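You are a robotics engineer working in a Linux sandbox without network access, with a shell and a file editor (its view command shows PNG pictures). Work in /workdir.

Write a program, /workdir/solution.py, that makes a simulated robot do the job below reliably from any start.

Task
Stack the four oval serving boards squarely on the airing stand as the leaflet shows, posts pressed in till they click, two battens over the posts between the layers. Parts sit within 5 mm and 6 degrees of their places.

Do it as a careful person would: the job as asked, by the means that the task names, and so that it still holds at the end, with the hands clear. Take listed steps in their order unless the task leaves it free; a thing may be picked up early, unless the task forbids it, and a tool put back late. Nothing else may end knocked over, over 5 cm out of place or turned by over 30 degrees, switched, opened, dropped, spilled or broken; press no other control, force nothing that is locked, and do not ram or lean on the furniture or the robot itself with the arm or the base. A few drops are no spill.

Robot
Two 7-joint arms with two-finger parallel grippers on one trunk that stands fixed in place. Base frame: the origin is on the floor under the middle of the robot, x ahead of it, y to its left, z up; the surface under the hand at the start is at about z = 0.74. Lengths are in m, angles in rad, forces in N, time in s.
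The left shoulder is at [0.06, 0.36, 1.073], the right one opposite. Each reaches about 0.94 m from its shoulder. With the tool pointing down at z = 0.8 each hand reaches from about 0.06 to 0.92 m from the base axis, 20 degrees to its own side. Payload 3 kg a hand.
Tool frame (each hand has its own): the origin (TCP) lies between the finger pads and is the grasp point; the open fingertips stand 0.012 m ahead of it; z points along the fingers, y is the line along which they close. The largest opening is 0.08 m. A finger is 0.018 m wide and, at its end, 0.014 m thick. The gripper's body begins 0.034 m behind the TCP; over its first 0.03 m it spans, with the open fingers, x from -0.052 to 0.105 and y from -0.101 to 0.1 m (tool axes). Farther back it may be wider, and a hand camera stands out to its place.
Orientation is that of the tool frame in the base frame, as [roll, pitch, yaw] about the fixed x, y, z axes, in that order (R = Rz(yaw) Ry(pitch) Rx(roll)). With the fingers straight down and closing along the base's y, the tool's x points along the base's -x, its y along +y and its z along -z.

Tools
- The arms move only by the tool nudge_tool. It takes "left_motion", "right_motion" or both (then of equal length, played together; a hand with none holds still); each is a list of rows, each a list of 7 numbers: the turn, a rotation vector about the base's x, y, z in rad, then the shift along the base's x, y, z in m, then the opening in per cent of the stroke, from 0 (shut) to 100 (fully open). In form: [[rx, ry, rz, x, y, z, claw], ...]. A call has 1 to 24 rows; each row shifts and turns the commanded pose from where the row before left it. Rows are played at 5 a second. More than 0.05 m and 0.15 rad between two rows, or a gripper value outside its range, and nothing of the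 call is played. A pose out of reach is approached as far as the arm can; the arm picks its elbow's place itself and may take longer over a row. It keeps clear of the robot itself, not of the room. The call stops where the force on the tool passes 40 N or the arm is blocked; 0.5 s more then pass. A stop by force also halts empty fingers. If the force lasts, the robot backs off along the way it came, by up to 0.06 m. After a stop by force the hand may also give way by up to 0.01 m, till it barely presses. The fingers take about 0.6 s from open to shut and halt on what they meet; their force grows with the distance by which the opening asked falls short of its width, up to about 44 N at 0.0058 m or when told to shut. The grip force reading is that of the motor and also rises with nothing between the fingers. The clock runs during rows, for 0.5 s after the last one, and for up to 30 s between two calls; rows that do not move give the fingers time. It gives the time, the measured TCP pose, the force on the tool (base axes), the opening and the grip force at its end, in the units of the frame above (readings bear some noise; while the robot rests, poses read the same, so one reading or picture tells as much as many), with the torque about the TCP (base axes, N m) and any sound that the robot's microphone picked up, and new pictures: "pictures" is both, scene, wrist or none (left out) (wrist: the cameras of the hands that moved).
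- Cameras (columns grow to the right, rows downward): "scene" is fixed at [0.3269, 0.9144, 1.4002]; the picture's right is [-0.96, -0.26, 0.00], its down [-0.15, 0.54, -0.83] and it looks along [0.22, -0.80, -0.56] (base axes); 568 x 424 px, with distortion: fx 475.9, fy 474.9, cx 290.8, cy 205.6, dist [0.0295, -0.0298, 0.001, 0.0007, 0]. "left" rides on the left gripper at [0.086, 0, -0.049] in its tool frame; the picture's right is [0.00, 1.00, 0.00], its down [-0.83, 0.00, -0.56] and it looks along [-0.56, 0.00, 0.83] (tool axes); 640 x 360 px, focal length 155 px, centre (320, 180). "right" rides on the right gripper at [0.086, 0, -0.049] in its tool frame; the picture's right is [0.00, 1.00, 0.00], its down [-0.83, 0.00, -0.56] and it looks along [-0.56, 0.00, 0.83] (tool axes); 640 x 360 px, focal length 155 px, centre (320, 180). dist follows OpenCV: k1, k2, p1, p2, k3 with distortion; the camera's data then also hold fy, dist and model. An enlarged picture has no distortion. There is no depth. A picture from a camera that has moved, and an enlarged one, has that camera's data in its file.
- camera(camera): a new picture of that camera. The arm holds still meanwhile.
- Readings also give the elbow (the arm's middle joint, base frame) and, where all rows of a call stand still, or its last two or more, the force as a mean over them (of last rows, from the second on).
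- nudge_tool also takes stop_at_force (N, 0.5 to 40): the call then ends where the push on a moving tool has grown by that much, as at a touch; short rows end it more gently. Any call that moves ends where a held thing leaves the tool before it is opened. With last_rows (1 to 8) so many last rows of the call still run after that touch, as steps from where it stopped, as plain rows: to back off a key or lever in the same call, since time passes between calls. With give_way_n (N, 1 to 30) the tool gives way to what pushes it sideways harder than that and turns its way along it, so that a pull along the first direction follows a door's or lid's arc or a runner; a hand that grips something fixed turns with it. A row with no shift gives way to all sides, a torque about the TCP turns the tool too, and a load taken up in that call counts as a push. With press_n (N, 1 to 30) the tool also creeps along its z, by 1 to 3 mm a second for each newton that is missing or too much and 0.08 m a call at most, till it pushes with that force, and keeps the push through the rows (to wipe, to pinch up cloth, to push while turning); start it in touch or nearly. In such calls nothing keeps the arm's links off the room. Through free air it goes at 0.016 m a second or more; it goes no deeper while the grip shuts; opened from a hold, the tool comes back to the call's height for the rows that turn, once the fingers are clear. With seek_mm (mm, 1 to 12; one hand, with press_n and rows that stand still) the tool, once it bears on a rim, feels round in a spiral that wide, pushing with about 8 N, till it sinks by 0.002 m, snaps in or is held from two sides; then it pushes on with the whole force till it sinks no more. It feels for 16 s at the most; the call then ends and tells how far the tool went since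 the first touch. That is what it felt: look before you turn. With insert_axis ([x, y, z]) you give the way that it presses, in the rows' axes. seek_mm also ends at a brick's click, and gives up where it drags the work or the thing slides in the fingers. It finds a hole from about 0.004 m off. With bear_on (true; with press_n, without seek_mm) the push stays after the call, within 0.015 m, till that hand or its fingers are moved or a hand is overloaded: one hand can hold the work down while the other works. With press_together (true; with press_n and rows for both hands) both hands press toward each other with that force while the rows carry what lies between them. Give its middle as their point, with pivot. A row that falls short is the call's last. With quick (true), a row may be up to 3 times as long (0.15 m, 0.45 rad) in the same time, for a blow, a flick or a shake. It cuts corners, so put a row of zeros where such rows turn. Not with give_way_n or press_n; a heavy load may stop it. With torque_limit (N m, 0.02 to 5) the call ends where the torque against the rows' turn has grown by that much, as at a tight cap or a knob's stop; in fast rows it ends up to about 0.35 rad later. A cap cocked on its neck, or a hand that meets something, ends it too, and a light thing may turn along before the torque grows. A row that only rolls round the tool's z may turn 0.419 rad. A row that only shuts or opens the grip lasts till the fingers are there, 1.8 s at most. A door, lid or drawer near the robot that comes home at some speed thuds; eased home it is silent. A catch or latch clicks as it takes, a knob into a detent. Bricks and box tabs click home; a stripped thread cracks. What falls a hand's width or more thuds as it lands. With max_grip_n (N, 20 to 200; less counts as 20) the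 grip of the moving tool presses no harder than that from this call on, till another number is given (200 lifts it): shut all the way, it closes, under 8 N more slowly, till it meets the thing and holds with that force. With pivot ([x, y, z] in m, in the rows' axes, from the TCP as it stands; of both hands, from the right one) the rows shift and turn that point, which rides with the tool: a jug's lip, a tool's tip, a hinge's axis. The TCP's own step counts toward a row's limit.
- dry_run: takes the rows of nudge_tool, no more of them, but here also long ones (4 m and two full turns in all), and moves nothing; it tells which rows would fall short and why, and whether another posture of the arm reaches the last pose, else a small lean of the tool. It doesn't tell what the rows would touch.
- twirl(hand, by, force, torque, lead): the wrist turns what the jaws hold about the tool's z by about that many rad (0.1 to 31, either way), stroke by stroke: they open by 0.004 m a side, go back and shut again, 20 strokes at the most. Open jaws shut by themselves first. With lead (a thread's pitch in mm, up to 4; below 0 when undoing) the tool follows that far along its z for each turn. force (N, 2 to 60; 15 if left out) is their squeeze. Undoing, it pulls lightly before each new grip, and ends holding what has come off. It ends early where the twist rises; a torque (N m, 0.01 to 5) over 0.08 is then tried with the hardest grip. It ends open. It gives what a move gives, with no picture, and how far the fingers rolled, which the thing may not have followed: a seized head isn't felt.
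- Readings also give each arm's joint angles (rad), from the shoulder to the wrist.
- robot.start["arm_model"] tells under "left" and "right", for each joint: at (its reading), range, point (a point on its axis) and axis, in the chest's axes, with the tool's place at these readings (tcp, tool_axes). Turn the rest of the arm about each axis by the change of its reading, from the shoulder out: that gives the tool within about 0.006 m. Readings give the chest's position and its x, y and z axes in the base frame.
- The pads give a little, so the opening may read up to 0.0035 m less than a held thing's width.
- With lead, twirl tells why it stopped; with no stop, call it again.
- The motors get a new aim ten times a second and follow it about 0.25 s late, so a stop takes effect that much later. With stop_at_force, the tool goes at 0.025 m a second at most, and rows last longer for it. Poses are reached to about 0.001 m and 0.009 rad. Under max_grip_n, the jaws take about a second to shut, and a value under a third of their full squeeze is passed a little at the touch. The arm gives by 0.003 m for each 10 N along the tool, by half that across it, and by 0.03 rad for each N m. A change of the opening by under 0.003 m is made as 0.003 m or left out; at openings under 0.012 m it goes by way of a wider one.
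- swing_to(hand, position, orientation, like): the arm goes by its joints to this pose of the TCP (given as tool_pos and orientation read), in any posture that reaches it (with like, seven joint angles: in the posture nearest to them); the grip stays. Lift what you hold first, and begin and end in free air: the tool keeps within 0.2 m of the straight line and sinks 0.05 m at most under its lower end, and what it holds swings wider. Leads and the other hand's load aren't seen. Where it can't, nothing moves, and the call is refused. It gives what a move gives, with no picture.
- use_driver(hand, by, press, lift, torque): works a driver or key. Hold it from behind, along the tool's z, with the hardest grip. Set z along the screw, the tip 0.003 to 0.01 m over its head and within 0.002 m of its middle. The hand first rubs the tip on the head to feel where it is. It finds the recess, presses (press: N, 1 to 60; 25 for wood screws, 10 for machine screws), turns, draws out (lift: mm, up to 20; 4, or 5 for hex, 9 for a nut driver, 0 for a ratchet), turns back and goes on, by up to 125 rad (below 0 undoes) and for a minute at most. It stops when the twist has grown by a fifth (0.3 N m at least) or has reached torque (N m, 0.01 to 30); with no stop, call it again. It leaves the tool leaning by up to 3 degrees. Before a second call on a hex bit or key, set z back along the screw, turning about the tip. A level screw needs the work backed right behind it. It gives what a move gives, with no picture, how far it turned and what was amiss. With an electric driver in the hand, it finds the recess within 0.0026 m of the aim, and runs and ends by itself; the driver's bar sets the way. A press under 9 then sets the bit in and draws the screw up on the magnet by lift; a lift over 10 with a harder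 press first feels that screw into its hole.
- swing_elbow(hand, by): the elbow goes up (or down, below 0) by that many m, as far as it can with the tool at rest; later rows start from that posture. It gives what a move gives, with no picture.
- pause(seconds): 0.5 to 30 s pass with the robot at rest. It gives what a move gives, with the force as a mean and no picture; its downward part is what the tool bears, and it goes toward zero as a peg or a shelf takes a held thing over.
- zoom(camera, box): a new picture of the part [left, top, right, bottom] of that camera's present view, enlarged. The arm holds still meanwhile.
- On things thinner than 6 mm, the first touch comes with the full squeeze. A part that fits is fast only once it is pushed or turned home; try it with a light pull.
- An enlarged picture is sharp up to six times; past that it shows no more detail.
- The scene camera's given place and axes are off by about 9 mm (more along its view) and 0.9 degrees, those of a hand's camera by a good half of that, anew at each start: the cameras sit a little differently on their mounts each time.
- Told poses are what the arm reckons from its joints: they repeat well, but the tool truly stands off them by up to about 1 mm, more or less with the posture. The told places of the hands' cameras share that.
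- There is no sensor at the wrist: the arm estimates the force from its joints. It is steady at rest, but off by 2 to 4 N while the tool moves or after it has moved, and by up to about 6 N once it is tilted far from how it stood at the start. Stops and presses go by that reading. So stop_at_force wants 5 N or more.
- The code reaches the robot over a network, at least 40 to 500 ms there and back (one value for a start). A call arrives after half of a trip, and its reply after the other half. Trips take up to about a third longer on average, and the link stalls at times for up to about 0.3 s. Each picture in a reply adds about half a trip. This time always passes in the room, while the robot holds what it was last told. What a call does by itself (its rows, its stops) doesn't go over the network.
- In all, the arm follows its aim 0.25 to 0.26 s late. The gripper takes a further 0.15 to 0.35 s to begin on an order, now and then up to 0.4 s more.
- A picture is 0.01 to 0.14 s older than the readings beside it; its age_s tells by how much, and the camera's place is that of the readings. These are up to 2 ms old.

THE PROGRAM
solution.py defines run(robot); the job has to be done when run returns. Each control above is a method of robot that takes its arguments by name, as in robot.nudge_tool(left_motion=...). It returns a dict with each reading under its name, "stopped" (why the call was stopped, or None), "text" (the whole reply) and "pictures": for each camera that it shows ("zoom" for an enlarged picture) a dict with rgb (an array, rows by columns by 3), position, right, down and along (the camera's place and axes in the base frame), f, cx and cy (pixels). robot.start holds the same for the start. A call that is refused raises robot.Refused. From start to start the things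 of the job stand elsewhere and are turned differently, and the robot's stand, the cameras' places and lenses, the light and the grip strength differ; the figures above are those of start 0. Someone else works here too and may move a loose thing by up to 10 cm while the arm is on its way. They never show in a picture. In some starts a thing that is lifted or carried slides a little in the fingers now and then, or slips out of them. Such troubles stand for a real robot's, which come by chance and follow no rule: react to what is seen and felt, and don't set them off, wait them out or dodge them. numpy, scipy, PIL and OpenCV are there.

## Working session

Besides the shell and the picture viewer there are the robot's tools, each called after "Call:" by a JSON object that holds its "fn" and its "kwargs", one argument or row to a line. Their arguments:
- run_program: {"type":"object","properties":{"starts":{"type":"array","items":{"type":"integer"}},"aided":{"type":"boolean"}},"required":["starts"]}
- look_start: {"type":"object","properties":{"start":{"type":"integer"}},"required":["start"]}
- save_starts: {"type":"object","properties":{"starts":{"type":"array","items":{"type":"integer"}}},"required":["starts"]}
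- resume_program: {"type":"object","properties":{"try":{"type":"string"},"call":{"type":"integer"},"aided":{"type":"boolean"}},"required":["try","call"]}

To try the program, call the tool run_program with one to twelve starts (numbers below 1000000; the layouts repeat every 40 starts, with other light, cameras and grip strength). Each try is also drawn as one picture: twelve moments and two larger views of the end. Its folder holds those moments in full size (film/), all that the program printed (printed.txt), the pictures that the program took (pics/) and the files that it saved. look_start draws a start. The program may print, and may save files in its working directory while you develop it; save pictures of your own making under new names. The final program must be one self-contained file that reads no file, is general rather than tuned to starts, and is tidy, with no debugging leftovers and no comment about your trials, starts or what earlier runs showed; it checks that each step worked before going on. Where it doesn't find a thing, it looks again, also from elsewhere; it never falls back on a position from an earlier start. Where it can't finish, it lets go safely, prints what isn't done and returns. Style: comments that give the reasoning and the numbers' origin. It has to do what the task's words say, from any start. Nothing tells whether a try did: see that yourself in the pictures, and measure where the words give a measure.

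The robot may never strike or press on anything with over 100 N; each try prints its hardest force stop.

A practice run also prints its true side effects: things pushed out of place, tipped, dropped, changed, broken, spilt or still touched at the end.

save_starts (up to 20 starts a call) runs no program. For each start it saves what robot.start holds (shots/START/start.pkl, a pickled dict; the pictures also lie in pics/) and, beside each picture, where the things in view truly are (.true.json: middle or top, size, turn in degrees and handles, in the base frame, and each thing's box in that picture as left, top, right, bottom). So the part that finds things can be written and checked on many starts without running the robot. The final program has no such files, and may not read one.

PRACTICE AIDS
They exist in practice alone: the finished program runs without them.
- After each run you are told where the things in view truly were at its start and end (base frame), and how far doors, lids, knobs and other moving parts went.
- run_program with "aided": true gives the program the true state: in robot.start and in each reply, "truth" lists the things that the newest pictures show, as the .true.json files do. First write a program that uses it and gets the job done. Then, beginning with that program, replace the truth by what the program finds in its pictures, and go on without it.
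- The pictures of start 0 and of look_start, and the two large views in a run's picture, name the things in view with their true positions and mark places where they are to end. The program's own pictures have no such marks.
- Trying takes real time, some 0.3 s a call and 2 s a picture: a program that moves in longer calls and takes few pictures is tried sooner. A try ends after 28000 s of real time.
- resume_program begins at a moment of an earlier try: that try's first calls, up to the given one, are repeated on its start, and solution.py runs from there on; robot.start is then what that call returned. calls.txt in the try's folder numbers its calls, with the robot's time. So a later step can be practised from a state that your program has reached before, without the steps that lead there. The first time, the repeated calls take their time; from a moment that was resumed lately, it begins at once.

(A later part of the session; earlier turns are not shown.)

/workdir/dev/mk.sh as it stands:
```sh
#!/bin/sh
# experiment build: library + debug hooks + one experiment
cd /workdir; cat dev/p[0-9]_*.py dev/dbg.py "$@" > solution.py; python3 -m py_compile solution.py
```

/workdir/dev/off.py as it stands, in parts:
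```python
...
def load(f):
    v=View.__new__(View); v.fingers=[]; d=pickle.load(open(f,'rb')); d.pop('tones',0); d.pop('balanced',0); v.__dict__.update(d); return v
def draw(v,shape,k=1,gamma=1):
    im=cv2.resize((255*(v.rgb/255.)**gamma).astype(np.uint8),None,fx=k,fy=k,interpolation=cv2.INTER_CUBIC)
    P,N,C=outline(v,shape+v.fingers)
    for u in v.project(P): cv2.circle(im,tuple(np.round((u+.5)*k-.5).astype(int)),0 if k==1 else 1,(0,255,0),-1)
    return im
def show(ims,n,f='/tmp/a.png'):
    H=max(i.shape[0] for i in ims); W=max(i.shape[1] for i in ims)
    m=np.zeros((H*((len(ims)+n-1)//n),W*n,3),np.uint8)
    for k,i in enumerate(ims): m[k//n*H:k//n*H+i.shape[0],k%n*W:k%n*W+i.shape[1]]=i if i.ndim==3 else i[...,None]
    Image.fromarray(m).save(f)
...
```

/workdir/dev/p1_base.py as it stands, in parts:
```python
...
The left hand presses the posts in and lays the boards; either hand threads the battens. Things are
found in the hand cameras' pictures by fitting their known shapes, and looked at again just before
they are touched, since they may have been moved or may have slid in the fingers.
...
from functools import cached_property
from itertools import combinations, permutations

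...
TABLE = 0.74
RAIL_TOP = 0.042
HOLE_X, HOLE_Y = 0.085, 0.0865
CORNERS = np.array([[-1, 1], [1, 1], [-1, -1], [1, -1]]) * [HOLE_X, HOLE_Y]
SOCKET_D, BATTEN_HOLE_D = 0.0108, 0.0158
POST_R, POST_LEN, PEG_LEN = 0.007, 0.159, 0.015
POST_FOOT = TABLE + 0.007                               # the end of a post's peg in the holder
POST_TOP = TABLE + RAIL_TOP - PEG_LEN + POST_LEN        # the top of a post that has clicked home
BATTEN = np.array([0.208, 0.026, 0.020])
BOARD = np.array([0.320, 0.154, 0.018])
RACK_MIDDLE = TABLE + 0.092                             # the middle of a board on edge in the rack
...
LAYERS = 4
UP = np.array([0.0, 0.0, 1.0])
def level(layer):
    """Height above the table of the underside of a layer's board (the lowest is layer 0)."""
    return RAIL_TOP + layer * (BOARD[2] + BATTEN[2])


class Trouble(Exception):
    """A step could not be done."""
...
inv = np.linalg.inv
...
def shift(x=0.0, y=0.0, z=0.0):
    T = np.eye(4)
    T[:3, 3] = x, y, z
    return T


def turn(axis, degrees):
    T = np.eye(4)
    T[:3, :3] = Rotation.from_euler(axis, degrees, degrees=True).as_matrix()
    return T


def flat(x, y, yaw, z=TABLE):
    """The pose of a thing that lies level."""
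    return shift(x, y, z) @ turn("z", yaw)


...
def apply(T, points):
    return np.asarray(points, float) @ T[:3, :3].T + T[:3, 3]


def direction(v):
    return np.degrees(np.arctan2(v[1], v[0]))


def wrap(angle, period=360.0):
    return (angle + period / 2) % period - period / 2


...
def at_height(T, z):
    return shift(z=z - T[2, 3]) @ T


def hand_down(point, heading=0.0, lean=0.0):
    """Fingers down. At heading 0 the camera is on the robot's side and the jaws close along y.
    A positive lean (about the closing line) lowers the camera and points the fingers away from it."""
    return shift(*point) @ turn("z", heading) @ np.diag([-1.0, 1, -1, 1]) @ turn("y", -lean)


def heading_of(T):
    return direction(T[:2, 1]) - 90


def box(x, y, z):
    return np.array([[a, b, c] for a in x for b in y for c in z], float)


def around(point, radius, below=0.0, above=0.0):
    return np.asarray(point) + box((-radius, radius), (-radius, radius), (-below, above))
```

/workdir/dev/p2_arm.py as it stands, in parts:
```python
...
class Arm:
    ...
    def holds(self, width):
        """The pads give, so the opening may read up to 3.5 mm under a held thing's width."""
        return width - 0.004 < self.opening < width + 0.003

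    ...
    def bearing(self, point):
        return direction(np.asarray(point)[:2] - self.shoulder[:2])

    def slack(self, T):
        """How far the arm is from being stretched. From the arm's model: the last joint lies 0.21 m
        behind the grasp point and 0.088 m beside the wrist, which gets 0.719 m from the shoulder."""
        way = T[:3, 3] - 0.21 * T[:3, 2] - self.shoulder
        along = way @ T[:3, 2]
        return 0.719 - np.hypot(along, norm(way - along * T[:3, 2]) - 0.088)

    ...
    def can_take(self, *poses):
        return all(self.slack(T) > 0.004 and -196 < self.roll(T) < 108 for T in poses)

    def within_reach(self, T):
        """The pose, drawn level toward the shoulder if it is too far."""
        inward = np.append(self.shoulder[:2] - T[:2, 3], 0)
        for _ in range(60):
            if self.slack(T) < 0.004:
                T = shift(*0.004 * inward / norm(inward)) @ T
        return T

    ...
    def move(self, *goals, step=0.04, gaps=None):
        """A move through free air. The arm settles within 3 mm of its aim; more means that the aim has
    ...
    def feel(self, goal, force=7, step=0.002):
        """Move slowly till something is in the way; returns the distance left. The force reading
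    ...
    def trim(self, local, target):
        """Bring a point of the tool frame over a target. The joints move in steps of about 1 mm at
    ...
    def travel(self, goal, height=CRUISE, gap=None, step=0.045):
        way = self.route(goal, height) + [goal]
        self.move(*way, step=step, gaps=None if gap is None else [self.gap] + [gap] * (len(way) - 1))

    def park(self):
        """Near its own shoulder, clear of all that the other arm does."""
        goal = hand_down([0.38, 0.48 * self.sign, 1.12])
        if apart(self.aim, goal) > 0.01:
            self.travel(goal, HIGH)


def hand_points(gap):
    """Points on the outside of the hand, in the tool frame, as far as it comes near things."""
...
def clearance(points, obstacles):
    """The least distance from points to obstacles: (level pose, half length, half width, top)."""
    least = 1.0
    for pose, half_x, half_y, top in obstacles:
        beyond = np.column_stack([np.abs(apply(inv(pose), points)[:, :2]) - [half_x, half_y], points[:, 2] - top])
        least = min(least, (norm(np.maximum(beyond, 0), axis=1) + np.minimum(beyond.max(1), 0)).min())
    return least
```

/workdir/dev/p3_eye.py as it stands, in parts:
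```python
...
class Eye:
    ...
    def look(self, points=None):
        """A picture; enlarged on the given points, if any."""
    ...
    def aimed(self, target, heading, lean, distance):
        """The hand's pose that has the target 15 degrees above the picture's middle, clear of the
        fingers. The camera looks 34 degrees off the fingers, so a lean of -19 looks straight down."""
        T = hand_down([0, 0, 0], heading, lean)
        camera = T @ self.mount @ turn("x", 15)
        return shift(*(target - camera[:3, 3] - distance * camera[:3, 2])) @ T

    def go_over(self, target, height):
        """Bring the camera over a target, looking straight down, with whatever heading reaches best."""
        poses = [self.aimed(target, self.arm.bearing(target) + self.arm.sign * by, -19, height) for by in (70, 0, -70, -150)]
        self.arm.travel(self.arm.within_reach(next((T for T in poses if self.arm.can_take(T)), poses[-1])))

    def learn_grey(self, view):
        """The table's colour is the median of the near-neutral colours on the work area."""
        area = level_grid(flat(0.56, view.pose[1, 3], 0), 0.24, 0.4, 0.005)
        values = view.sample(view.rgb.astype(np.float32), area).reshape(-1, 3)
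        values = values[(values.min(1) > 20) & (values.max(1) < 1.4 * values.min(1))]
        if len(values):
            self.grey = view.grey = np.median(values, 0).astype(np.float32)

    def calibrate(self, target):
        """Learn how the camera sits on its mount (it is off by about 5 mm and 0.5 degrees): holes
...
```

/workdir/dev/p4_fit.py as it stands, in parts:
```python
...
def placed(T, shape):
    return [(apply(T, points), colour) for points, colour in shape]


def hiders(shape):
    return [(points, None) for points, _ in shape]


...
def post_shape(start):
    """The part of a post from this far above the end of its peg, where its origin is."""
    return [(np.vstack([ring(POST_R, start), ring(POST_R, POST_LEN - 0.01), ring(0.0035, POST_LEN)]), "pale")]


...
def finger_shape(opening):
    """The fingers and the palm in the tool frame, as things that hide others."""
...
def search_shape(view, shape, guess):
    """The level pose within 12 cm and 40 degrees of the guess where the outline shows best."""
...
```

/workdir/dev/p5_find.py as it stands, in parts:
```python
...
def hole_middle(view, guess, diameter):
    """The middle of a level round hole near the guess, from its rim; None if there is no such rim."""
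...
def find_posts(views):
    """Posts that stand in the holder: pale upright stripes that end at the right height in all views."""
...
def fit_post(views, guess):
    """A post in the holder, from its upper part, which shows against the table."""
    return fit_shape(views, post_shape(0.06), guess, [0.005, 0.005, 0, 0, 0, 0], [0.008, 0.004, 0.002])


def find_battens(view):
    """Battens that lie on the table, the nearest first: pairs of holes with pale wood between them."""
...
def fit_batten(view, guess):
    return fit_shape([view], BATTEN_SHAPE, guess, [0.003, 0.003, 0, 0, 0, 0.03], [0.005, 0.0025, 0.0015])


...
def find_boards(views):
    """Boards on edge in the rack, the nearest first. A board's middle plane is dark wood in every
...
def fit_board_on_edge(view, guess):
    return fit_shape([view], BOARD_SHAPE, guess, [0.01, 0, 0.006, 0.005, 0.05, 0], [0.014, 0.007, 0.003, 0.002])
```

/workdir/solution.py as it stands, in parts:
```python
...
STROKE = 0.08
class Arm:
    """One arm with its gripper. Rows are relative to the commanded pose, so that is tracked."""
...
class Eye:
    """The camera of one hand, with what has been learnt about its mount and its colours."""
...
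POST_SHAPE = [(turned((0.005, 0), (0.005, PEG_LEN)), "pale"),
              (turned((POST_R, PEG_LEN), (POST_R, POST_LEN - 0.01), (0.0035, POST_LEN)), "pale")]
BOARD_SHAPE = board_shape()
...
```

View /tmp/a.png

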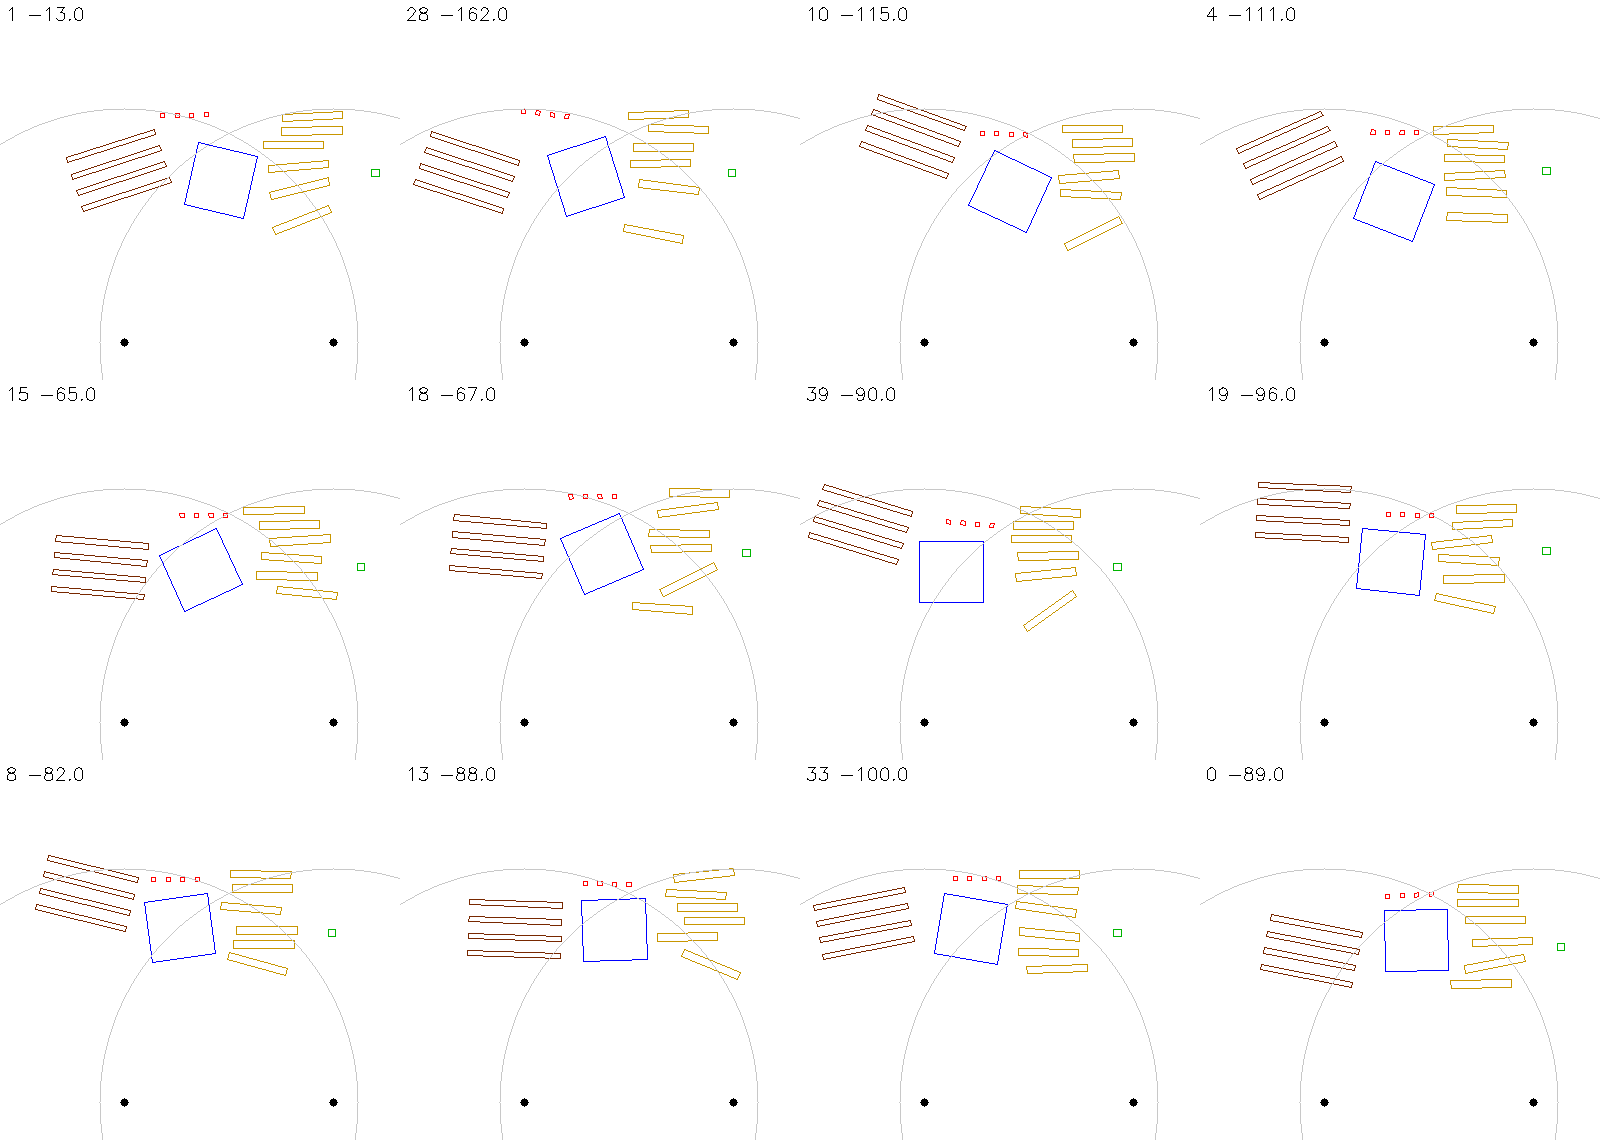

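```bash
cd /workdir && python3 - <<'E'
import re
p='dev/p1_base.py'; s=open(p).read()
s=s.replace("CORNERS = np.array([[-1, 1], [1, 1], [-1, -1], [1, -1]]) * [HOLE_X, HOLE_Y]","CORNERS = np.array([[-1, -1], [1, -1], [-1, 1], [1, 1]]) * [HOLE_X, HOLE_Y]")
s=s.replace("from itertools import combinations, permutations","from itertools import combinations, permutations, product")
open(p,'w').write(s)
E
cat > dev/p6_stack.py <<'E'


# ----------------------------------------------------------------------------
# The stack as far as it is built
# ----------------------------------------------------------------------------
def post_place(k):
    return shift(*CORNERS[k], RAIL_TOP - PEG_LEN)


def board_place(k):
    return shift(z=level(k) + BOARD[2] / 2)


def batten_place(k):
    return flat(HOLE_X if k % 2 else -HOLE_X, 0, 90, level(k // 2 + 1) - BATTEN[2] / 2)


class Stack:
    """Where the stand is and how many parts of each kind are in their places on it."""

    def __init__(self, pose):
        self.pose = pose
        self.posts = self.boards = self.battens = 0

    def middle(self):
        return apply(self.pose, [0, 0, level(self.boards)])

    def shape(self):
        """In the stand's frame, from the bottom up, so that upper parts hide lower ones."""
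        shape = list(STAND_SHAPE)
        for layer in range(self.boards):
            shape += placed(board_place(layer), BOARD_SHAPE)
            for k in range(2 * layer, min(self.battens, 2 * layer + 2)):
                shape += placed(batten_place(k), BATTEN_SHAPE)
        for k in range(self.posts):
            covered = level((self.battens + 1 - k % 2) // 2) - RAIL_TOP
            shape += placed(post_place(k), post_shape(PEG_LEN + covered))
        return shape

    def post_obstacles(self):
        return [(self.pose @ post_place(k), POST_R, POST_R, POST_TOP) for k in range(self.posts)]

    def board_obstacles(self):
        top = TABLE + level(self.boards - 1) + BOARD[2]
        return [(self.pose, *half, top) for half in ((0.112, 0.077), (0.146, 0.06), (0.16, 0.03)) if self.boards]

    def obstacles(self):
        battens = [batten_obstacle(self.pose @ batten_place(k)) for k in range(self.battens)]
        return [(self.pose, 0.11, 0.105, TABLE + RAIL_TOP)] + self.post_obstacles() + self.board_obstacles() + battens

    def refit(self, eye, in_front=()):
        """Measure the stand's place anew, since it may have been moved."""
        def fit(view, guess):
            return fit_shape([view], self.shape(), guess, [0.003, 0.003, 0, 0, 0, 0.02], [0.005, 0.0025, 0.0015], in_front)

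        pose, share = fit(eye.look(around(self.pose[:3, 3], 0.15, above=0.19)), self.pose)
        if share < 0.4:
            view = eye.look()
            pose, share = fit(view, search_shape(view, self.shape(), self.pose))
        if share < 0.3:
            raise Trouble("the stand is not to be seen")
        self.pose = pose


def batten_obstacle(pose):
    return pose, BATTEN[0] / 2, BATTEN[1] / 2, pose[2, 3] + BATTEN[2] / 2
E
cat > dev/p7_job.py <<'E'


# ----------------------------------------------------------------------------
# The job
# ----------------------------------------------------------------------------
POST_GRIP = 0.141       # above the peg's end: the fingers take the top 30 mm, and the palm clears the top
BOARD_GRIP = [0.03, 0.055, 0]       # off the middle, so that the camera's stalk passes outside a post
BATTEN_GRIP = [-0.045, 0, 0.009]    # so near one hole that the stalk's high end comes over its post


def lay_pose(layer):
    """The board in the stand's frame as it is set down: its far edge on the support, its near edge
    raised so that the lower finger can open and be drawn out."""
    tilt = 22 if layer < 2 else 18
    return shift(0, 0.06, level(layer)) @ turn("x", -tilt) @ shift(0, -0.06, BOARD[2] / 2) @ turn("z", 180)


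class Job:
    def __init__(self, robot):
        readings = dict(robot.start)
        self.left, self.right = self.arms = [Arm(robot, side, readings) for side in ("left", "right")]
        self.eyes = {arm: Eye(arm, readings["pictures"][arm.side]) for arm in self.arms}
        self.stack = None
        self.loose_posts, self.loose_boards = [], []
        self.carrier = self.held = None     # the arm that holds a part, and the part's pose in its tool frame

    def use(self, arm):
        """One arm works at a time."""
        for other in self.arms:
            if other is not arm:
                other.park()
        return arm, self.eyes[arm]

    def close_on(self, arm, grip, part, width):
        """The last 35 mm down to a part, gently, and the grip."""
        arm.move(shift(z=0.035) @ grip)
        if arm.feel(grip, step=0.003) > 0.003:
            raise Trouble("the fingers met something on the way down")
        arm.grip(0)
        if not arm.holds(width):
            arm.grip(width + 0.012)
            raise Trouble("the grip missed")
        self.carrier, self.held = arm, inv(arm.pose) @ part

    def let_go(self, gap):
        self.carrier.grip(gap)
        self.carrier = self.held = None

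    # Getting to know the scene

    def find_stand(self):
        arm, eye = self.use(self.left)
        for y in (0.15, 0.0, 0.3):
            eye.go_over([0.6, y, TABLE], 0.4)
            view = eye.look()
            eye.learn_grey(view)
            pose = find_stand(view)
            if pose is not None:
                middle = apply(pose, [0, 0, RAIL_TOP])
                eye.calibrate(middle)
                eye.go_over(middle, 0.3)
                pose = find_stand(eye.look(around(middle, 0.17)))
            if pose is not None:
                # Of the two equal ways round, the one whose -y side the left hand comes to best.
                self.stack = Stack(pose @ turn("z", 180 * (abs(wrap(direction(pose[:, 1]) + 30)) > 90)))
                return
        raise Trouble("the stand was not found")

    def calibrate_right_camera(self):
        arm, eye = self.use(self.right)
        battens = self.look_for_battens(eye)
        eye.calibrate(np.mean([apply(pose, [0, 0, BATTEN[2] / 2]) for pose in battens[:4]], 0))

    # Posts

    def look_for_posts(self, eye):
        for x, y in self.stack.pose[:2, 3] + [[0.08, 0], [0.02, 0.08], [0.02, -0.08]]:
            views = []
            for side in (-0.1, 0.1):
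                eye.arm.travel(eye.arm.within_reach(hand_down([x, y + side, 1.03], 0, 25)))
                views.append(eye.look())
            posts = [pose for pose in find_posts(views) if clearance(pose[None, :3, 3], self.stack.obstacles()[:1]) > 0]
            if posts:
                return sorted(posts, key=lambda pose: -pose[1, 3])
        raise Trouble("no post was found")

    def post_grip(self, arm, post):
        """The most upright grip that reaches both the post and its socket and keeps clear of the other posts."""
        socket = self.stack.pose @ post_place(self.stack.posts)
        others = self.stack.post_obstacles() + [(pose, POST_R, POST_R, POST_FOOT + POST_LEN) for pose in self.loose_posts]
        for lean, by in product((15, 25, 35), (0, 15, -15, 30, -30, 50, -50)):
            grip, put = (hand_down(apply(T, [0, 0, POST_GRIP]), arm.bearing(T[:3, 3]) + a, lean)
                         for T, a in ((post, by), (socket, 0)))
            if (arm.can_take(grip, shift(z=0.06) @ grip, shift(z=0.05) @ put)
                    and clearance(apply(grip, hand_points(0.03)), others) > 0.005):
                return grip
        raise Trouble("a post is out of reach")

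    def take_post(self):
        arm, eye = self.use(self.left)
        known, self.loose_posts = self.loose_posts or self.look_for_posts(eye), []
        post, self.loose_posts = known[0], known[1:]
        arm.travel(shift(z=0.06) @ self.post_grip(arm, post), gap=0.03)
        post, share = fit_post([eye.look(around(post[:3, 3], 0.025, above=POST_LEN))], post)
        if share < 0.4:
            self.loose_posts = []
            raise Trouble("a post is no longer where it was")
        grip = self.post_grip(arm, post)
        self.close_on(arm, grip, flat(*post[:2, 3], heading_of(grip), POST_FOOT), 2 * POST_R)
        arm.move(shift(z=0.03) @ grip, step=0.01)

    def put_post(self):
        arm, eye = self.use(self.left)

        def socket():
            return apply(self.stack.pose, [*CORNERS[self.stack.posts], RAIL_TOP])

        def over(back, up):
            return flat(*hole[:2], arm.bearing(hole), hole[2] + up) @ shift(x=back) @ inv(self.held)

        hole = socket()
        arm.travel(arm.within_reach(at_height(over(0, 0), HIGH)), HIGH)
        self.stack.refit(eye, placed(arm.pose @ self.held, POST_SHAPE))
        hole = socket()

        # Just behind its socket, the peg shows in one picture with it, so the camera's errors cancel.
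        arm.travel(over(0.012, 0.04), HIGH)
        arm.move(over(0.012, 0.005), step=0.012)
        views = [eye.look(), eye.look(around(hole, 0.016, above=0.02))]
        hole = hole_middle(views[1], hole, SOCKET_D)
        to_grip = shift(z=POST_GRIP)
        pose, share = fit_shape(views, placed(inv(to_grip), POST_SHAPE), arm.pose @ self.held @ to_grip,
                                [0.002, 0.001, 0.001, 0.01, 0.02, 0], [0.004, 0.002, 0.001])
        if hole is None or share < 0.3:
            raise Trouble("the socket or the peg is not to be seen")
        self.held = inv(arm.pose) @ pose @ inv(to_grip)

        arm.move(over(0, 0.003), step=0.01)
        for _ in range(5):
            arm.trim(self.held[:3, 3], hole + 0.002 * UP)
            arm.feel(shift(z=-0.009) @ arm.aim, force=6)
            if (arm.pose @ self.held)[2, 3] < hole[2] - 0.004:
                break
            # On the rim the peg's height is known, so one picture tells where it stands.
            pose, _ = fit_shape([eye.look(around(hole, 0.016, above=0.02))], POST_SHAPE,
                                at_height(arm.pose @ self.held, hole[2]), [0.002, 0.002, 0, 0, 0, 0], [0.002, 0.001])
            self.held = inv(arm.pose) @ pose
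            arm.move(shift(z=0.003) @ arm.aim)
        else:
            raise Trouble("a peg does not find its socket")

        # A push fit takes up to 25 N, and the arm gives 3 mm for each 10 N.
        arm.heard = ""
        for force in (30, 38):
            if "snap" not in arm.heard:
                arm.run([shift(z=-0.025) @ arm.aim], 0.002, stop_at_force=force)
        if "snap" not in arm.heard:
            raise Trouble("a post does not click")
        self.let_go(0.04)
        self.stack.posts += 1
        arm.move(at_height(arm.aim, CRUISE))

    # Boards

    def look_for_boards(self, eye):
        for y in self.stack.pose[1, 3] + np.array([0.36, 0.28, 0.44]):
            views = []
            for x in (0.56, 0.72):
                eye.go_over([x, y, RACK_MIDDLE], 0.36)
                views.append(eye.look())
            boards = find_boards(views)
            if boards:
                return boards
        raise Trouble("no board was found")

    def board_grip(self, arm, board):
        """From above; a far board is leant a little toward the robot, as the rack allows."""
        for lean in (0, 3, 6, 9):
            leaning = board @ shift(y=-BOARD[1] / 2) @ turn("x", lean) @ shift(y=BOARD[1] / 2)
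            grip = leaning @ inv(board) @ hand_down(apply(board, BOARD_GRIP), direction(-board[:, 0]))
            if arm.slack(shift(z=0.075) @ grip) > 0.004:
                return grip, leaning
        raise Trouble("a board is out of reach")

    def take_board(self):
        arm, eye = self.use(self.left)
        known, self.loose_boards = self.loose_boards or self.look_for_boards(eye), []
        board = known[0]
        arm.travel(arm.within_reach(eye.aimed(board[:3, 3], direction(-board[:, 0]), -15, 0.24)), gap=0.036)
        board, share = fit_board_on_edge(eye.look(), board)
        if share < 0.3:
            raise Trouble("a board is no longer where it was")
        grip, board = self.board_grip(arm, board)
        arm.move(shift(z=0.075) @ grip)
        self.close_on(arm, grip, board, BOARD[2])
        self.loose_boards = known[1:]
        arm.move(shift(z=0.075) @ grip, step=0.015)

    def put_board(self):
        arm, eye = self.use(self.left)
        layer = self.stack.boards

        def goal():
            return self.stack.pose @ lay_pose(layer) @ inv(self.held)

        # The large face looks at the robot in the rack, so the board is turned round before it is tipped.
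        if arm.aim[2, 2] < -0.7:
            upright = hand_down([0.55, 0.2, 1.1], direction(self.stack.pose[:, 0]))
            arm.travel(upright, 1.1, step=0.03)
        arm.move(at_height(goal(), 1.05), step=0.03)
        self.see_held_board()
        arm.move(at_height(goal(), 1.02), step=0.02)
        if arm.feel(shift(z=-0.005) @ goal(), step=0.005) > 0.012:
            raise Trouble("a board does not go down between the posts")
        arm.run([arm.aim] * 6, 0.01, gaps=[0.02, 0.03, 0.04, 0.05, 0.065, STROKE])
        self.carrier = self.held = None
        self.stack.boards += 1
        back = -self.stack.pose[:3, 1]
        arm.feel(shift(*0.06 * back) @ arm.aim, force=10, step=0.004)
        out = shift(*0.03 * back) @ arm.aim
        arm.move(out, at_height(out, 1.08))
        arm.move(hand_down(arm.aim[:3, 3], direction(self.stack.pose[:, 0])))

    def see_held_board(self):
        """The left camera sees the board edge on, so the right one looks how it lies in the fingers."""
        left, right, eye = self.left, self.right, self.eyes[self.right]
        board = left.pose @ self.held
        right.travel(right.within_reach(eye.aimed(board[:3, 3], 75, 30, 0.36)), HIGH)
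        hand = placed(left.pose, finger_shape(left.opening))
        pose, share = fit_shape([eye.look(apply(board, box(*np.outer(BOARD + 0.04, (-0.5, 0.5)))))], BOARD_SHAPE, board,
                                [0.008, 0.008, 0.001, 0.005, 0.005, 0.08], [0.02, 0.01, 0.005, 0.002], hand)
        right.park()
        if share > 0.4:
            self.held = inv(left.pose) @ pose

    def square_board(self):
        """Measure how the top board lies and push it by its rim till it is well within 5 mm."""
        arm, eye = self.use(self.left)
        place = board_place(self.stack.boards - 1)
        for _ in range(5):
            eye.go_over(self.stack.middle(), 0.27)
            view = eye.look(around(self.stack.middle(), 0.19))
            posts = [part for part in self.stack.shape()[-4:]]
            pose, share = fit_shape([view], BOARD_SHAPE, self.stack.pose @ place, [0.01, 0.01, 0.001, 0.005, 0.005, 0.05],
                                    [0.02, 0.01, 0.005, 0.002], placed(self.stack.pose, posts))
            off = inv(self.stack.pose @ place) @ pose
            print("board off", off[:3, 3] * 1000, direction(off[:, 0]), share)
            return

    # Battens

    def look_for_battens(self, eye):
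        for y in self.stack.pose[1, 3] - np.array([0.27, 0.35, 0.2]):
            eye.go_over([0.62, y, TABLE], 0.4)
            view = eye.look()
            eye.learn_grey(view)
            battens = find_battens(eye.look(around([0.62, y, TABLE], 0.27)))
            if battens:
                return battens
        raise Trouble("no batten was found")

    def batten_plans(self, batten, others):
        """Ways to take a batten and thread it: (cost, arm, hand in the batten's frame, gap, its place)."""
        place = self.stack.pose @ batten_place(self.stack.battens)
        beyond = batten @ shift(x=0.184 * np.sign(apply(inv(batten), batten[:3, 3] - [0, 1, 0])[0]))
        obstacles = self.stack.obstacles() + [batten_obstacle(pose) for pose in others] + [(beyond, 0.05, 0.1, 0.92)]
        plans = []
        for end, lean in product((0, 180), (-20, 0, 15)):
            local = turn("z", end) @ hand_down(BATTEN_GRIP, 0, lean)
            room, gap = max((min(clearance(apply(batten @ local, hand_points(gap)), obstacles), (gap - BATTEN[1]) / 2), gap)
                            for gap in (0.03, 0.034, 0.04))
            for arm, flip in product(self.arms, (0, 180)):
                goal = place @ turn("z", flip)
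                if room > 0.001 and arm.can_take(batten @ local, shift(z=0.1) @ batten @ local,
                                                 at_height(goal @ local, CRUISE)):
                    plans.append((-min(room, 0.005) + abs(lean + 20) * 2e-5, arm, local, gap, flip))
        return sorted(plans, key=lambda plan: plan[0])

    def take_batten(self):
        arm, eye = self.use(self.right)
        batten, *others = self.look_for_battens(eye)
        plans = self.batten_plans(batten, others)
        if not plans:
            raise Trouble("a batten cannot be taken")
        _, arm, local, gap, self.flip = plans[0]
        arm, eye = self.use(arm)
        arm.travel(shift(z=0.06) @ batten @ local, gap=gap)
        batten, share = fit_batten(eye.look(), batten)
        if share < 0.4:
            raise Trouble("a batten is no longer where it was")
        self.close_on(arm, batten @ local, batten, BATTEN[1])
        arm.move(shift(z=0.03) @ arm.aim, step=0.01)

    def put_batten(self):
        arm, eye = self.use(self.carrier)

        def at(underside):
            place = self.stack.pose @ batten_place(self.stack.battens) @ turn("z", self.flip)
            return at_height(place, underside + BATTEN[2] / 2) @ inv(self.held)

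        inward = self.stack.middle() - at(POST_TOP)[:3, 3]
        arm.travel(arm.within_reach(shift(*0.5 * inward[:2]) @ at(POST_TOP + 0.06)))
        pose, share = fit_shape([eye.look()], BATTEN_SHAPE, arm.pose @ self.held,
                                [0.004, 0.0005, 0.002, 0.003, 0.03, 0.004], [0.006, 0.003, 0.0015])
        if share > 0.4:
            self.held = inv(arm.pose) @ pose
        self.stack.refit(eye, placed(pose, BATTEN_SHAPE))
        arm.move(at(POST_TOP + 0.03), at(POST_TOP + 0.006), step=0.02)
        arm.trim(self.held[:3, 3], (at(POST_TOP + 0.004) @ self.held)[:3, 3])
        if arm.feel(shift(z=-0.026) @ arm.aim) > 0.008:
            raise Trouble("a batten does not go over its posts")
        rest = TABLE + level(self.stack.battens // 2) + BOARD[2]
        low = next(z for z in np.arange(rest + 0.001, POST_TOP, 0.002)
                   if clearance(apply(at(z), hand_points(0.04)), self.stack.post_obstacles()) > 0.004)
        arm.feel(at_height(arm.aim, at(low)[2, 3]), force=15, step=0.005)
        self.let_go(0.04)
        self.stack.battens += 1
        arm.move(at_height(arm.aim, CRUISE), step=0.03)

    # The whole

    def steps(self):
        yield "finding the stand", self.find_stand
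        for k in range(len(CORNERS)):
            yield f"post {k + 1}", lambda: self.carry(self.take_post, self.put_post)
        yield "calibrating", self.calibrate_right_camera
        for layer in range(LAYERS):
            yield f"board {layer + 1}", lambda: self.carry(self.take_board, self.put_board)
            yield f"squaring board {layer + 1}", self.square_board
            for k in range(2 * (layer < LAYERS - 1)):
                yield f"batten {2 * layer + k + 1}", lambda: self.carry(self.take_batten, self.put_batten)

    def carry(self, take, put):
        if self.carrier is None:
            take()
        put()

    def attempt(self, step):
        for tries_left in range(2, -1, -1):
            try:
                return step()
            except Trouble as trouble:
                print(trouble)
                for arm in self.arms:
                    if arm.opening < 0.005:
                        self.carrier = self.held = None
                    arm.feel(at_height(arm.pose, max(arm.pose[2, 3], CRUISE)), force=15, step=0.02)
                if not tries_left:
                    raise


def run(robot):
    job = Job(robot)
    for name, step in job.steps():
        try:
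            job.attempt(step)
        except Trouble:
            print("Not done:", name)
            return
    for arm in job.arms:
        arm.park()
E
cat > dev/dbg.py <<'E'


import pickle as _pk, sys as _sys, time as _time, traceback as _tb
from PIL import Image as _Im
np.set_printoptions(precision=4, suppress=True, linewidth=200)
_log = open('log.txt', 'a')
_n = [0]
def log(*a, **k):
    print(*a, file=_log, flush=True, **k)
def _who(k=2):
    f = _sys._getframe(k); names = []
    while f and len(names) < 3 and f.f_code.co_name not in ('carry', 'attempt'):
        if f.f_code.co_name not in ('run', '<lambda>', '_logged'): names.append(f.f_code.co_name)
        f = f.f_back
    return '<'.join(names)
def _truth(r):
    return [(t['name'], t['centre'], t['yaw'], t['tilt']) for t in r.get('truth', [])]
_play = Arm.play
def _logged(self, rows, **o):
    r = _play(self, rows, **o)
    known = ('left_', 'right_', 'chest', 'time_s', 'left joints allow', 'right joints allow')
    extra = [l for l in r['text'].split('\n') if not l.startswith(known)]
    s = self.side
    log(f"{r['time_s']:.1f}", s[0], len(rows), _who(), *o.values(), 'p', r[s + '_tool_pos'], 'F', r[s + '_ft_force'], 'op', r[s + '_opening'],
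        'q', np.round(r[s + '_joint angles'], 1).tolist(), extra or '')
    return r
Arm.play = _logged
_look = Eye.look
def _looked(self, points=None):
    v = _look(self, points); _n[0] += 1; v.number = _n[0]
    _pk.dump(dict(v.__dict__, rgb=None, side=self.arm.side), open(f'v{_n[0]:03d}.pkl', 'wb'))
    _Im.fromarray(v.rgb).save(f'v{_n[0]:03d}.png')
    log('   LOOK', _n[0], self.arm.side, _who(), 'zoom %.1f' % (v.f / self.f))
    return v
Eye.look = _looked
_fit = fit_shape
_fits = []
def fit_shape(views, shape, guess, spread, reaches, in_front=()):
    pose, share = _fit(views, shape, guess, spread, reaches, in_front)
    d = inv(guess) @ pose
    _fits.append(dict(views=[v.number for v in views], shape=shape, guess=guess, spread=spread, reaches=reaches, in_front=in_front, pose=pose, share=share))
    log('   FIT', len(_fits) - 1, [v.number for v in views], _who(), 'share %.2f' % share, 'd', np.round(d[:3, 3] * 1000, 1), np.round(Rotation.from_matrix(d[:3, :3]).as_rotvec(degrees=True), 1),
        'at', pose[:3, 3], '%.1f' % direction(pose[:, 0]))
    return pose, share
_attempt = Job.attempt
def _attempted(self, step):
    log('STEP', self.stack and (self.stack.posts, self.stack.boards, self.stack.battens))
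    return _attempt(self, step)
Job.attempt = _attempted
_init = Trouble.__init__
def _tinit(self, *a):
    log('TROUBLE', *a, _who()); Exception.__init__(self, *a)
Trouble.__init__ = _tinit
_fm = fit_mount
def fit_mount(s, e):
    m = _fm(s, e); log('   MOUNT', m * 1000, [len(h) for _, h in s]); return m
_run = run
def run(robot):
    try:
        _run(robot)
    finally:
        _pk.dump(_fits, open('fits.pkl', 'wb'))
E
cat >> dev/off.py <<'E'
def rundir(n): return glob.glob(f'/workdir/runs/{int(n):03d}_*')[0]
def view(n,k):
    v=load(f'{rundir(n)}/v{k:03d}.pkl'); v.rgb=np.asarray(Image.open(f'{rundir(n)}/v{k:03d}.png')); return v
def fits(n): return pickle.load(open(rundir(n)+'/fits.pkl','rb'))
def fit_image(n,f,which=-1):
    v=view(n,f['views'][which]); return draw(v,placed(f['pose'],f['shape'])+hiders(f['in_front']),gamma=.8)
E
cat > dev/sf.py <<'E'
# show fits: sf.py run k k k   (v12 = plain view)
exec(open('/workdir/dev/off.py').read())
n=sys.argv[1]; F=None; ims=[]
for a in sys.argv[2:]:
    if a[0]=='v': ims.append(view(n,int(a[1:])).rgb)
    else:
        F=F or fits(n); ims.append(fit_image(n,F[int(a)]))
show(ims,2 if len(ims)>1 else 1)
E
sh dev/mk.sh && echo ok
```

```text
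ok
```

Call:
{"fn": "run_program", "kwargs": {
  "starts": [0]
}}

```text
start 0: the program ran to its end; ended at 366 s after 216 calls; force stops 0; side effects: bs board1 is still touched; picture: runs/014_start0/film.png
truly, at the start (base frame, m): airing stand middle [0.617, 0.043, 0.761], turned -89.0 degrees; oval serving board middle [0.496, 0.423, 0.832], turned -101.0 degrees; spacer batten middle [0.468, -0.18, 0.75], turned -179.0 degrees; spacer batten middle [0.538, -0.227, 0.75], turned -169.0 degrees; oval serving board middle [0.553, 0.411, 0.832], turned -101.0 degrees; spacer batten middle [0.613, -0.253, 0.75], turned -178.0 degrees; spacer batten middle [0.688, -0.23, 0.75], turned 180.0 degrees; oval serving board middle [0.61, 0.4, 0.832], turned -101.0 degrees; spacer batten middle [0.747, -0.203, 0.75], turned -180.0 degrees; spacer batten middle [0.796, -0.204, 0.75], turned 179.0 degrees; oval serving board middle [0.667, 0.388, 0.832], turned -101.0 degrees; corner post middle [0.77, 0.142, 0.826], turned 93.0 degrees; corner post middle [0.773, 0.092, 0.826], turned 93.0 degrees; corner post middle [0.775, 0.042, 0.826], turned 93.0 degrees; corner post middle [0.778, -0.008, 0.826], turned 93.0 degrees; glass tube middle [0.595, -0.455, 0.818], turned 90.0 degrees
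truly, at the end (base frame, m): airing stand middle [0.618, 0.043, 0.761], turned -89.0 degrees; oval serving board middle [0.615, 0.043, 0.791], turned 90.0 degrees; spacer batten middle [0.616, 0.129, 0.817], turned 92.0 degrees; spacer batten middle [0.619, -0.042, 0.81], turned -89.0 degrees; oval serving board middle [0.624, 0.042, 0.969], turned 90.0 degrees; spacer batten middle [0.613, -0.253, 0.75], turned -178.0 degrees; spacer batten middle [0.688, -0.23, 0.75], turned 180.0 degrees; oval serving board middle [0.61, 0.4, 0.832], turned -101.0 degrees; spacer batten middle [0.747, -0.203, 0.75], turned -180.0 degrees; spacer batten middle [0.796, -0.204, 0.75], turned 179.0 degrees; oval serving board middle [0.667, 0.388, 0.832], turned -101.0 degrees; corner post middle [0.53, 0.127, 0.847], turned 81.0 degrees; corner post middle [0.533, -0.043, 0.847], turned 72.0 degrees; corner post middle [0.703, 0.13, 0.847], turned 97.0 degrees; corner post middle [0.706, -0.04, 0.847], turned 89.0 degrees; post holder middle [0.774, 0.067, 0.751], turned -87.0 degrees
board off [ 2.0483 -1.661   0.3162] 0.08452391607702645 0.9603174603174603
a board does not go down between the posts
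a board does not go down between the posts
a board does not go down between the posts
Not done: board 2
```

```bash
cd /workdir && grep -n -E "STEP|FIT|MOUNT|TROUBLE|heard|stopped" runs/014_start0/log.txt | cut -c1-200 | head -120
```

```text
1:STEP None
5:   FIT 0 [1] find_stand<find_stand share 0.44 d [-1.2  4.7  0. ] [0.  0.  0.1] at [0.6179 0.0422 0.74  ] 0.9
6:   FIT 1 [1] find_stand<find_stand share 0.72 d [0.7 1.4 0. ] [ 0.   0.  -0.3] at [0.6185 0.0362 0.74  ] -88.9
7:   FIT 2 [1] find_stand<find_stand share 0.73 d [-0.7  1.3  0. ] [0.  0.  0.2] at [0.6186 0.0362 0.74  ] 91.1
8:   FIT 3 [1] find_stand<find_stand share 0.27 d [1.3 0.8 0. ] [0.  0.  0.3] at [0.6179 0.034  0.74  ] -178.3
21:   MOUNT [ 5.0953  1.6485  2.7491 -2.0534  1.4741  0.9569] [4, 5, 4, 4, 4, 4]
24:   FIT 4 [8] find_stand<find_stand share 0.37 d [-2.1  1.5  0. ] [ 0.   0.  -0.3] at [0.6136 0.0472 0.74  ] 1.0
25:   FIT 5 [8] find_stand<find_stand share 0.52 d [-1.4  2.7  0. ] [ 0.   0.  -0.3] at [0.6179 0.0398 0.74  ] -179.0
26:   FIT 6 [8] find_stand<find_stand share 0.97 d [-1.2  1.5  0. ] [0.  0.  0.1] at [0.6159 0.0442 0.74  ] -88.9
27:   FIT 7 [8] find_stand<find_stand share 0.98 d [0.5 1.9 0. ] [ 0.   0.  -0.3] at [0.616  0.0442 0.74  ] 91.1
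28:STEP (0, 0, 0)
33:   FIT 8 [9, 10] fit_post<find_posts<look_for_posts share 0.89 d [0.3 0.  0. ] [0. 0. 0.] at [0.7703 0.092  0.747 ] 0.0
34:   FIT 9 [9, 10] fit_post<find_posts<look_for_posts share 0.88 d [ 1.6 -0.   0. ] [0. 0. 0.] at [0.7676 0.142  0.747 ] 0.0
35:   FIT 10 [9, 10] fit_post<find_posts<look_for_posts share 0.78 d [1.3 0.1 0. ] [0. 0. 0.] at [0.7733 0.0421 0.747 ] 0.0
36:   FIT 11 [9, 10] fit_post<find_posts<look_for_posts share 0.57 d [-0.1  0.4  0. ] [0. 0. 0.] at [ 0.7759 -0.0076  0.747 ] 0.0
37:   FIT 12 [9, 10] fit_post<find_posts<look_for_posts share 0.29 d [-0.6 -0.1  0. ] [0. 0. 0.] at [0.8294 0.0059 0.747 ] 0.0
38:   FIT 13 [9, 10] fit_post<find_posts<look_for_posts share 0.20 d [-1.9 -0.7  0. ] [0. 0. 0.] at [0.8261 0.0713 0.747 ] 0.0
39:   FIT 14 [9, 10] fit_post<find_posts<look_for_posts share 0.29 d [-4.1 -2.2  0. ] [0. 0. 0.] at [0.8219 0.1378 0.747 ] 0.0
42:   FIT 15 [11] fit_post<take_post share 0.87 d [ 1.6 -0.3  0. ] [0. 0. 0.] at [0.7692 0.1417 0.747 ] 0.0
49:   FIT 16 [12] fit<refit<put_post share 0.83 d [0.7 1.2 0. ] [ 0.  0. -0.] at [0.6171 0.0436 0.74  ] -88.9
54:   FIT 17 [13, 14] put_post share 0.92 d [-1.   0.4 -0.2] [ 0.3 -0.6 -0. ] at [0.5392 0.1231 0.9272] -26.6
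57:53.2 l 13 put_post 30 p [0.5298, 0.1264, 0.9074] F [-2.1, 0.8, 2.0] op 0.0136 q [0.9, 0.1, -0.4, 2.5, 0.2, 0.3, -0.2] ['heard: snap', "stopped in row 13 (left hand): the force on the tool changed b
60:STEP (1, 0, 0)
63:   FIT 18 [15] fit_post<take_post share 0.86 d [1.4 0.6 0. ] [0. 0. 0.] at [0.7718 0.0927 0.747 ] 0.0
70:   FIT 19 [16] fit<refit<put_post share 0.57 d [-1.2 -0.2  0. ] [ 0.   0.  -0.4] at [0.6169 0.0447 0.74  ] -89.4
75:   FIT 20 [17, 18] put_post share 0.84 d [-0.6 -0.5  0.5] [ 0.2 -0.1 -0. ] at [ 0.5394 -0.0488  0.9283] -40.4
78:77.3 l 13 put_post 30 p [0.5306, -0.0422, 0.9077] F [-1.8, -0.8, 0.5] op 0.0138 q [1.0, 0.4, -0.3, 2.1, 0.2, 0.4, -0.2] ['heard: snap', "stopped in row 13 (left hand): the force on the tool changed
81:STEP (2, 0, 0)
84:   FIT 21 [19] fit_post<take_post share 0.85 d [1.4 0.2 0. ] [0. 0. 0.] at [0.7747 0.0423 0.747 ] 0.0
91:   FIT 22 [20] fit<refit<put_post share 0.89 d [ 1.1 -1.4  0. ] [0.  0.  0.3] at [0.6154 0.0436 0.74  ] -89.1
96:   FIT 23 [21, 22] put_post share 0.61 d [-0.   0.4  0.3] [-0.1  0.1 -0. ] at [0.7118 0.1268 0.9286] -19.8
103:104.1 l 13 put_post 30 p [0.703, 0.1292, 0.9078] F [-5.3, 1.1, 29.3] op 0.0139 q [0.7, 0.5, -0.4, 1.9, 0.4, 0.5, -0.3] ['heard: snap']
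106:STEP (3, 0, 0)
109:   FIT 24 [23] fit_post<take_post share 0.86 d [1.6 0.1 0. ] [0. 0. 0.] at [ 0.7774 -0.0075  0.747 ] 0.0
116:   FIT 25 [24] fit<refit<put_post share 0.80 d [-1.7 -0.   0. ] [ 0.   0.  -0.5] at [0.6154 0.0452 0.74  ] -89.6
121:   FIT 26 [25, 26] put_post share 0.83 d [-0.9  0.6  0.3] [-0.2 -0.2 -0. ] at [ 0.7116 -0.044   0.9289] -32.0
125:129.1 l 13 put_post 30 p [0.7057, -0.0409, 0.9087] F [-7.2, 4.1, 27.0] op 0.0139 q [0.8, 0.7, -0.3, 1.5, 0.3, 0.7, -0.2] ['heard: snap']
128:STEP (4, 0, 0)
133:   FIT 27 [28] fit_batten<find_battens<look_for_battens share 0.57 d [-0.2  0.8  0. ] [0.  0.  0.1] at [ 0.4629 -0.1808  0.75  ] 92.1
134:   FIT 28 [28] fit_batten<find_battens<look_for_battens share 0.47 d [-1.1  0.7  0. ] [ 0.  0. -0.] at [ 0.7478 -0.1983  0.75  ] -88.8
135:   FIT 29 [28] fit_batten<find_battens<look_for_battens share 0.85 d [1.3 0.1 0. ] [ 0.   0.  -0.4] at [ 0.5344 -0.2258  0.75  ] 101.9
136:   FIT 30 [28] fit_batten<find_battens<look_for_battens share 0.50 d [-0.4  1.   0. ] [ 0.   0.  -0.1] at [ 0.7964 -0.1991  0.75  ] -90.7
137:   FIT 31 [28] fit_batten<find_battens<look_for_battens share 0.56 d [ 0.6 -1.   0. ] [ 0.   0.  -0.1] at [ 0.6118 -0.2501  0.75  ] 92.5
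138:   FIT 32 [28] fit_batten<find_battens<look_for_battens share 0.89 d [-1.1  1.5  0. ] [0.  0.  0.1] at [ 0.6883 -0.2259  0.75  ] -89.3
151:   MOUNT [ 1.4039 -1.4001  2.3272 -6.6167 -2.1801 13.8403] [7, 7, 7, 7, 6, 5]
152:STEP (4, 0, 0)
160:   FIT 33 [37] fit_board_on_edge<take_board share 0.70 d [-8.4  0.   5.5] [-0.1  2.5  0. ] at [0.4937 0.4114 0.832 ] -101.5
171:   FIT 34 [38] see_held_board<put_board share 0.88 d [-9.1 -1.1  1.3] [-0.1 -0.1  0.5] at [0.6237 0.0344 1.0285] 91.0
175:210.4 l 15 feel<put_board 7 p [0.5696, 0.0824, 0.8322] F [-0.2, -1.1, -0.7] op 0.018 q [0.9, 0.5, -0.3, 2.3, -2.3, 0.8, 1.4] ["stopped in row 15 (left hand): the force on the tool changed by as mu
176:211.5 l 1 feel<put_board 7 p [0.5696, 0.0828, 0.8324] F [-1.1, -1.3, -1.0] op 0.018 q [0.9, 0.5, -0.3, 2.3, -2.3, 0.8, 1.4] ["stopped in row 1 (left hand): the force on the tool changed by as much
181:STEP (4, 1, 0)
184:   FIT 35 [39] square_board share 0.96 d [ 2.  -1.7  0.3] [-0.   0.   0.1] at [0.6137 0.0432 0.7913] -89.5
185:STEP (4, 1, 0)
190:   FIT 36 [41] fit_batten<find_battens<look_for_battens share 0.66 d [-0.5 -0.8  0. ] [ 0.   0.  -0.2] at [ 0.4674 -0.1793  0.75  ] 91.1
191:   FIT 37 [41] fit_batten<find_battens<look_for_battens share 0.93 d [-0.7  0.1  0. ] [0.  0.  0.7] at [ 0.5377 -0.2264  0.75  ] -78.9
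192:   FIT 38 [41] fit_batten<find_battens<look_for_battens share 0.57 d [ 0.  -0.3  0. ] [ 0.   0.  -0.1] at [ 0.7981 -0.2025  0.75  ] -91.4
193:   FIT 39 [41] fit_batten<find_battens<look_for_battens share 0.47 d [-0.1  0.7  0. ] [0.  0.  0.6] at [ 0.7497 -0.2013  0.75  ] -89.4
194:   FIT 40 [41] fit_batten<find_battens<look_for_battens share 0.89 d [0.2 0.4 0. ] [0. 0. 0.] at [ 0.6902 -0.2283  0.75  ] -90.0
195:   FIT 41 [41] fit_batten<find_battens<look_for_battens share 0.54 d [ 0.4 -0.3  0. ] [ 0.   0.  -0.2] at [ 0.6141 -0.2515  0.75  ] 91.7
199:   FIT 42 [42] fit_batten<take_batten share 0.94 d [-1.1 -0.8  0. ] [0. 0. 0.] at [ 0.4682 -0.1803  0.75  ] 91.2
206:   FIT 43 [43] put_batten share 0.60 d [-0.2 -0.   0.8] [-0.  -1.4  0. ] at [0.6356 0.0897 0.996 ] 0.3
208:   FIT 44 [44] fit<refit<put_batten share 0.55 d [1.5 2.6 0. ] [0.  0.  0.8] at [0.618  0.0437 0.74  ] -88.8
216:STEP (4, 1, 1)
220:   FIT 45 [46] fit_batten<find_battens<look_for_battens share 0.92 d [-0.6 -0.7  0. ] [ 0.   0.  -0.1] at [ 0.5379 -0.2263  0.75  ] -78.9
221:   FIT 46 [46] fit_batten<find_battens<look_for_battens share 0.52 d [-0.1 -0.1  0. ] [0. 0. 0.] at [ 0.7983 -0.203   0.75  ] -91.3
222:   FIT 47 [46] fit_batten<find_battens<look_for_battens share 0.94 d [ 0.5 -0.6  0. ] [0. 0. 0.] at [ 0.6904 -0.2282  0.75  ] 90.0
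223:   FIT 48 [46] fit_batten<find_battens<look_for_battens share 0.50 d [ 0.4 -0.4  0. ] [ 0.   0.  -0.2] at [ 0.6141 -0.251   0.75  ] 91.7
224:   FIT 49 [46] fit_batten<find_battens<look_for_battens share 0.53 d [-0.   0.7  0. ] [0.  0.  0.5] at [ 0.7498 -0.2011  0.75  ] -89.5
228:   FIT 50 [47] fit_batten<take_batten share 1.00 d [ 0.4 -1.   0. ] [ 0.  0. -0.] at [ 0.537  -0.2269  0.75  ] -78.9
235:   FIT 51 [48] put_batten share 0.66 d [ 0.8  0.4 -1.4] [-0.   1.3  0.6] at [0.6413 0.0037 0.9931] 1.9
237:   FIT 52 [49] fit<refit<put_batten share 0.47 d [-0.5 -1.3  0. ] [ 0.   0.  -0.1] at [0.6167 0.0442 0.74  ] -88.9
245:STEP (4, 1, 2)
248:   FIT 53 [50] fit_board_on_edge<take_board share 0.82 d [-6.3  0.   3.3] [-0.2  0.6  0. ] at [0.5521 0.4088 0.832 ] -101.4
260:   FIT 54 [51] see_held_board<put_board share 0.80 d [ 0.9 -1.6  1.4] [ 0.  -0.3  0.8] at [0.6256 0.0444 1.0285] 91.4
265:TROUBLE a board does not go down between the posts put_board
271:   FIT 55 [52] see_held_board<put_board share 0.75 d [-0.8  0.6 -0.6] [ 0.4 -0.2  0.2] at [0.624  0.0436 1.0295] 91.4
276:TROUBLE a board does not go down between the posts put_board
282:   FIT 56 [53] see_held_board<put_board share 0.80 d [ 0.3 -0.4  0.4] [ 0.2 -0.  -0.1] at [0.6255 0.0446 1.0291] 90.9
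287:TROUBLE a board does not go down between the posts put_board
```

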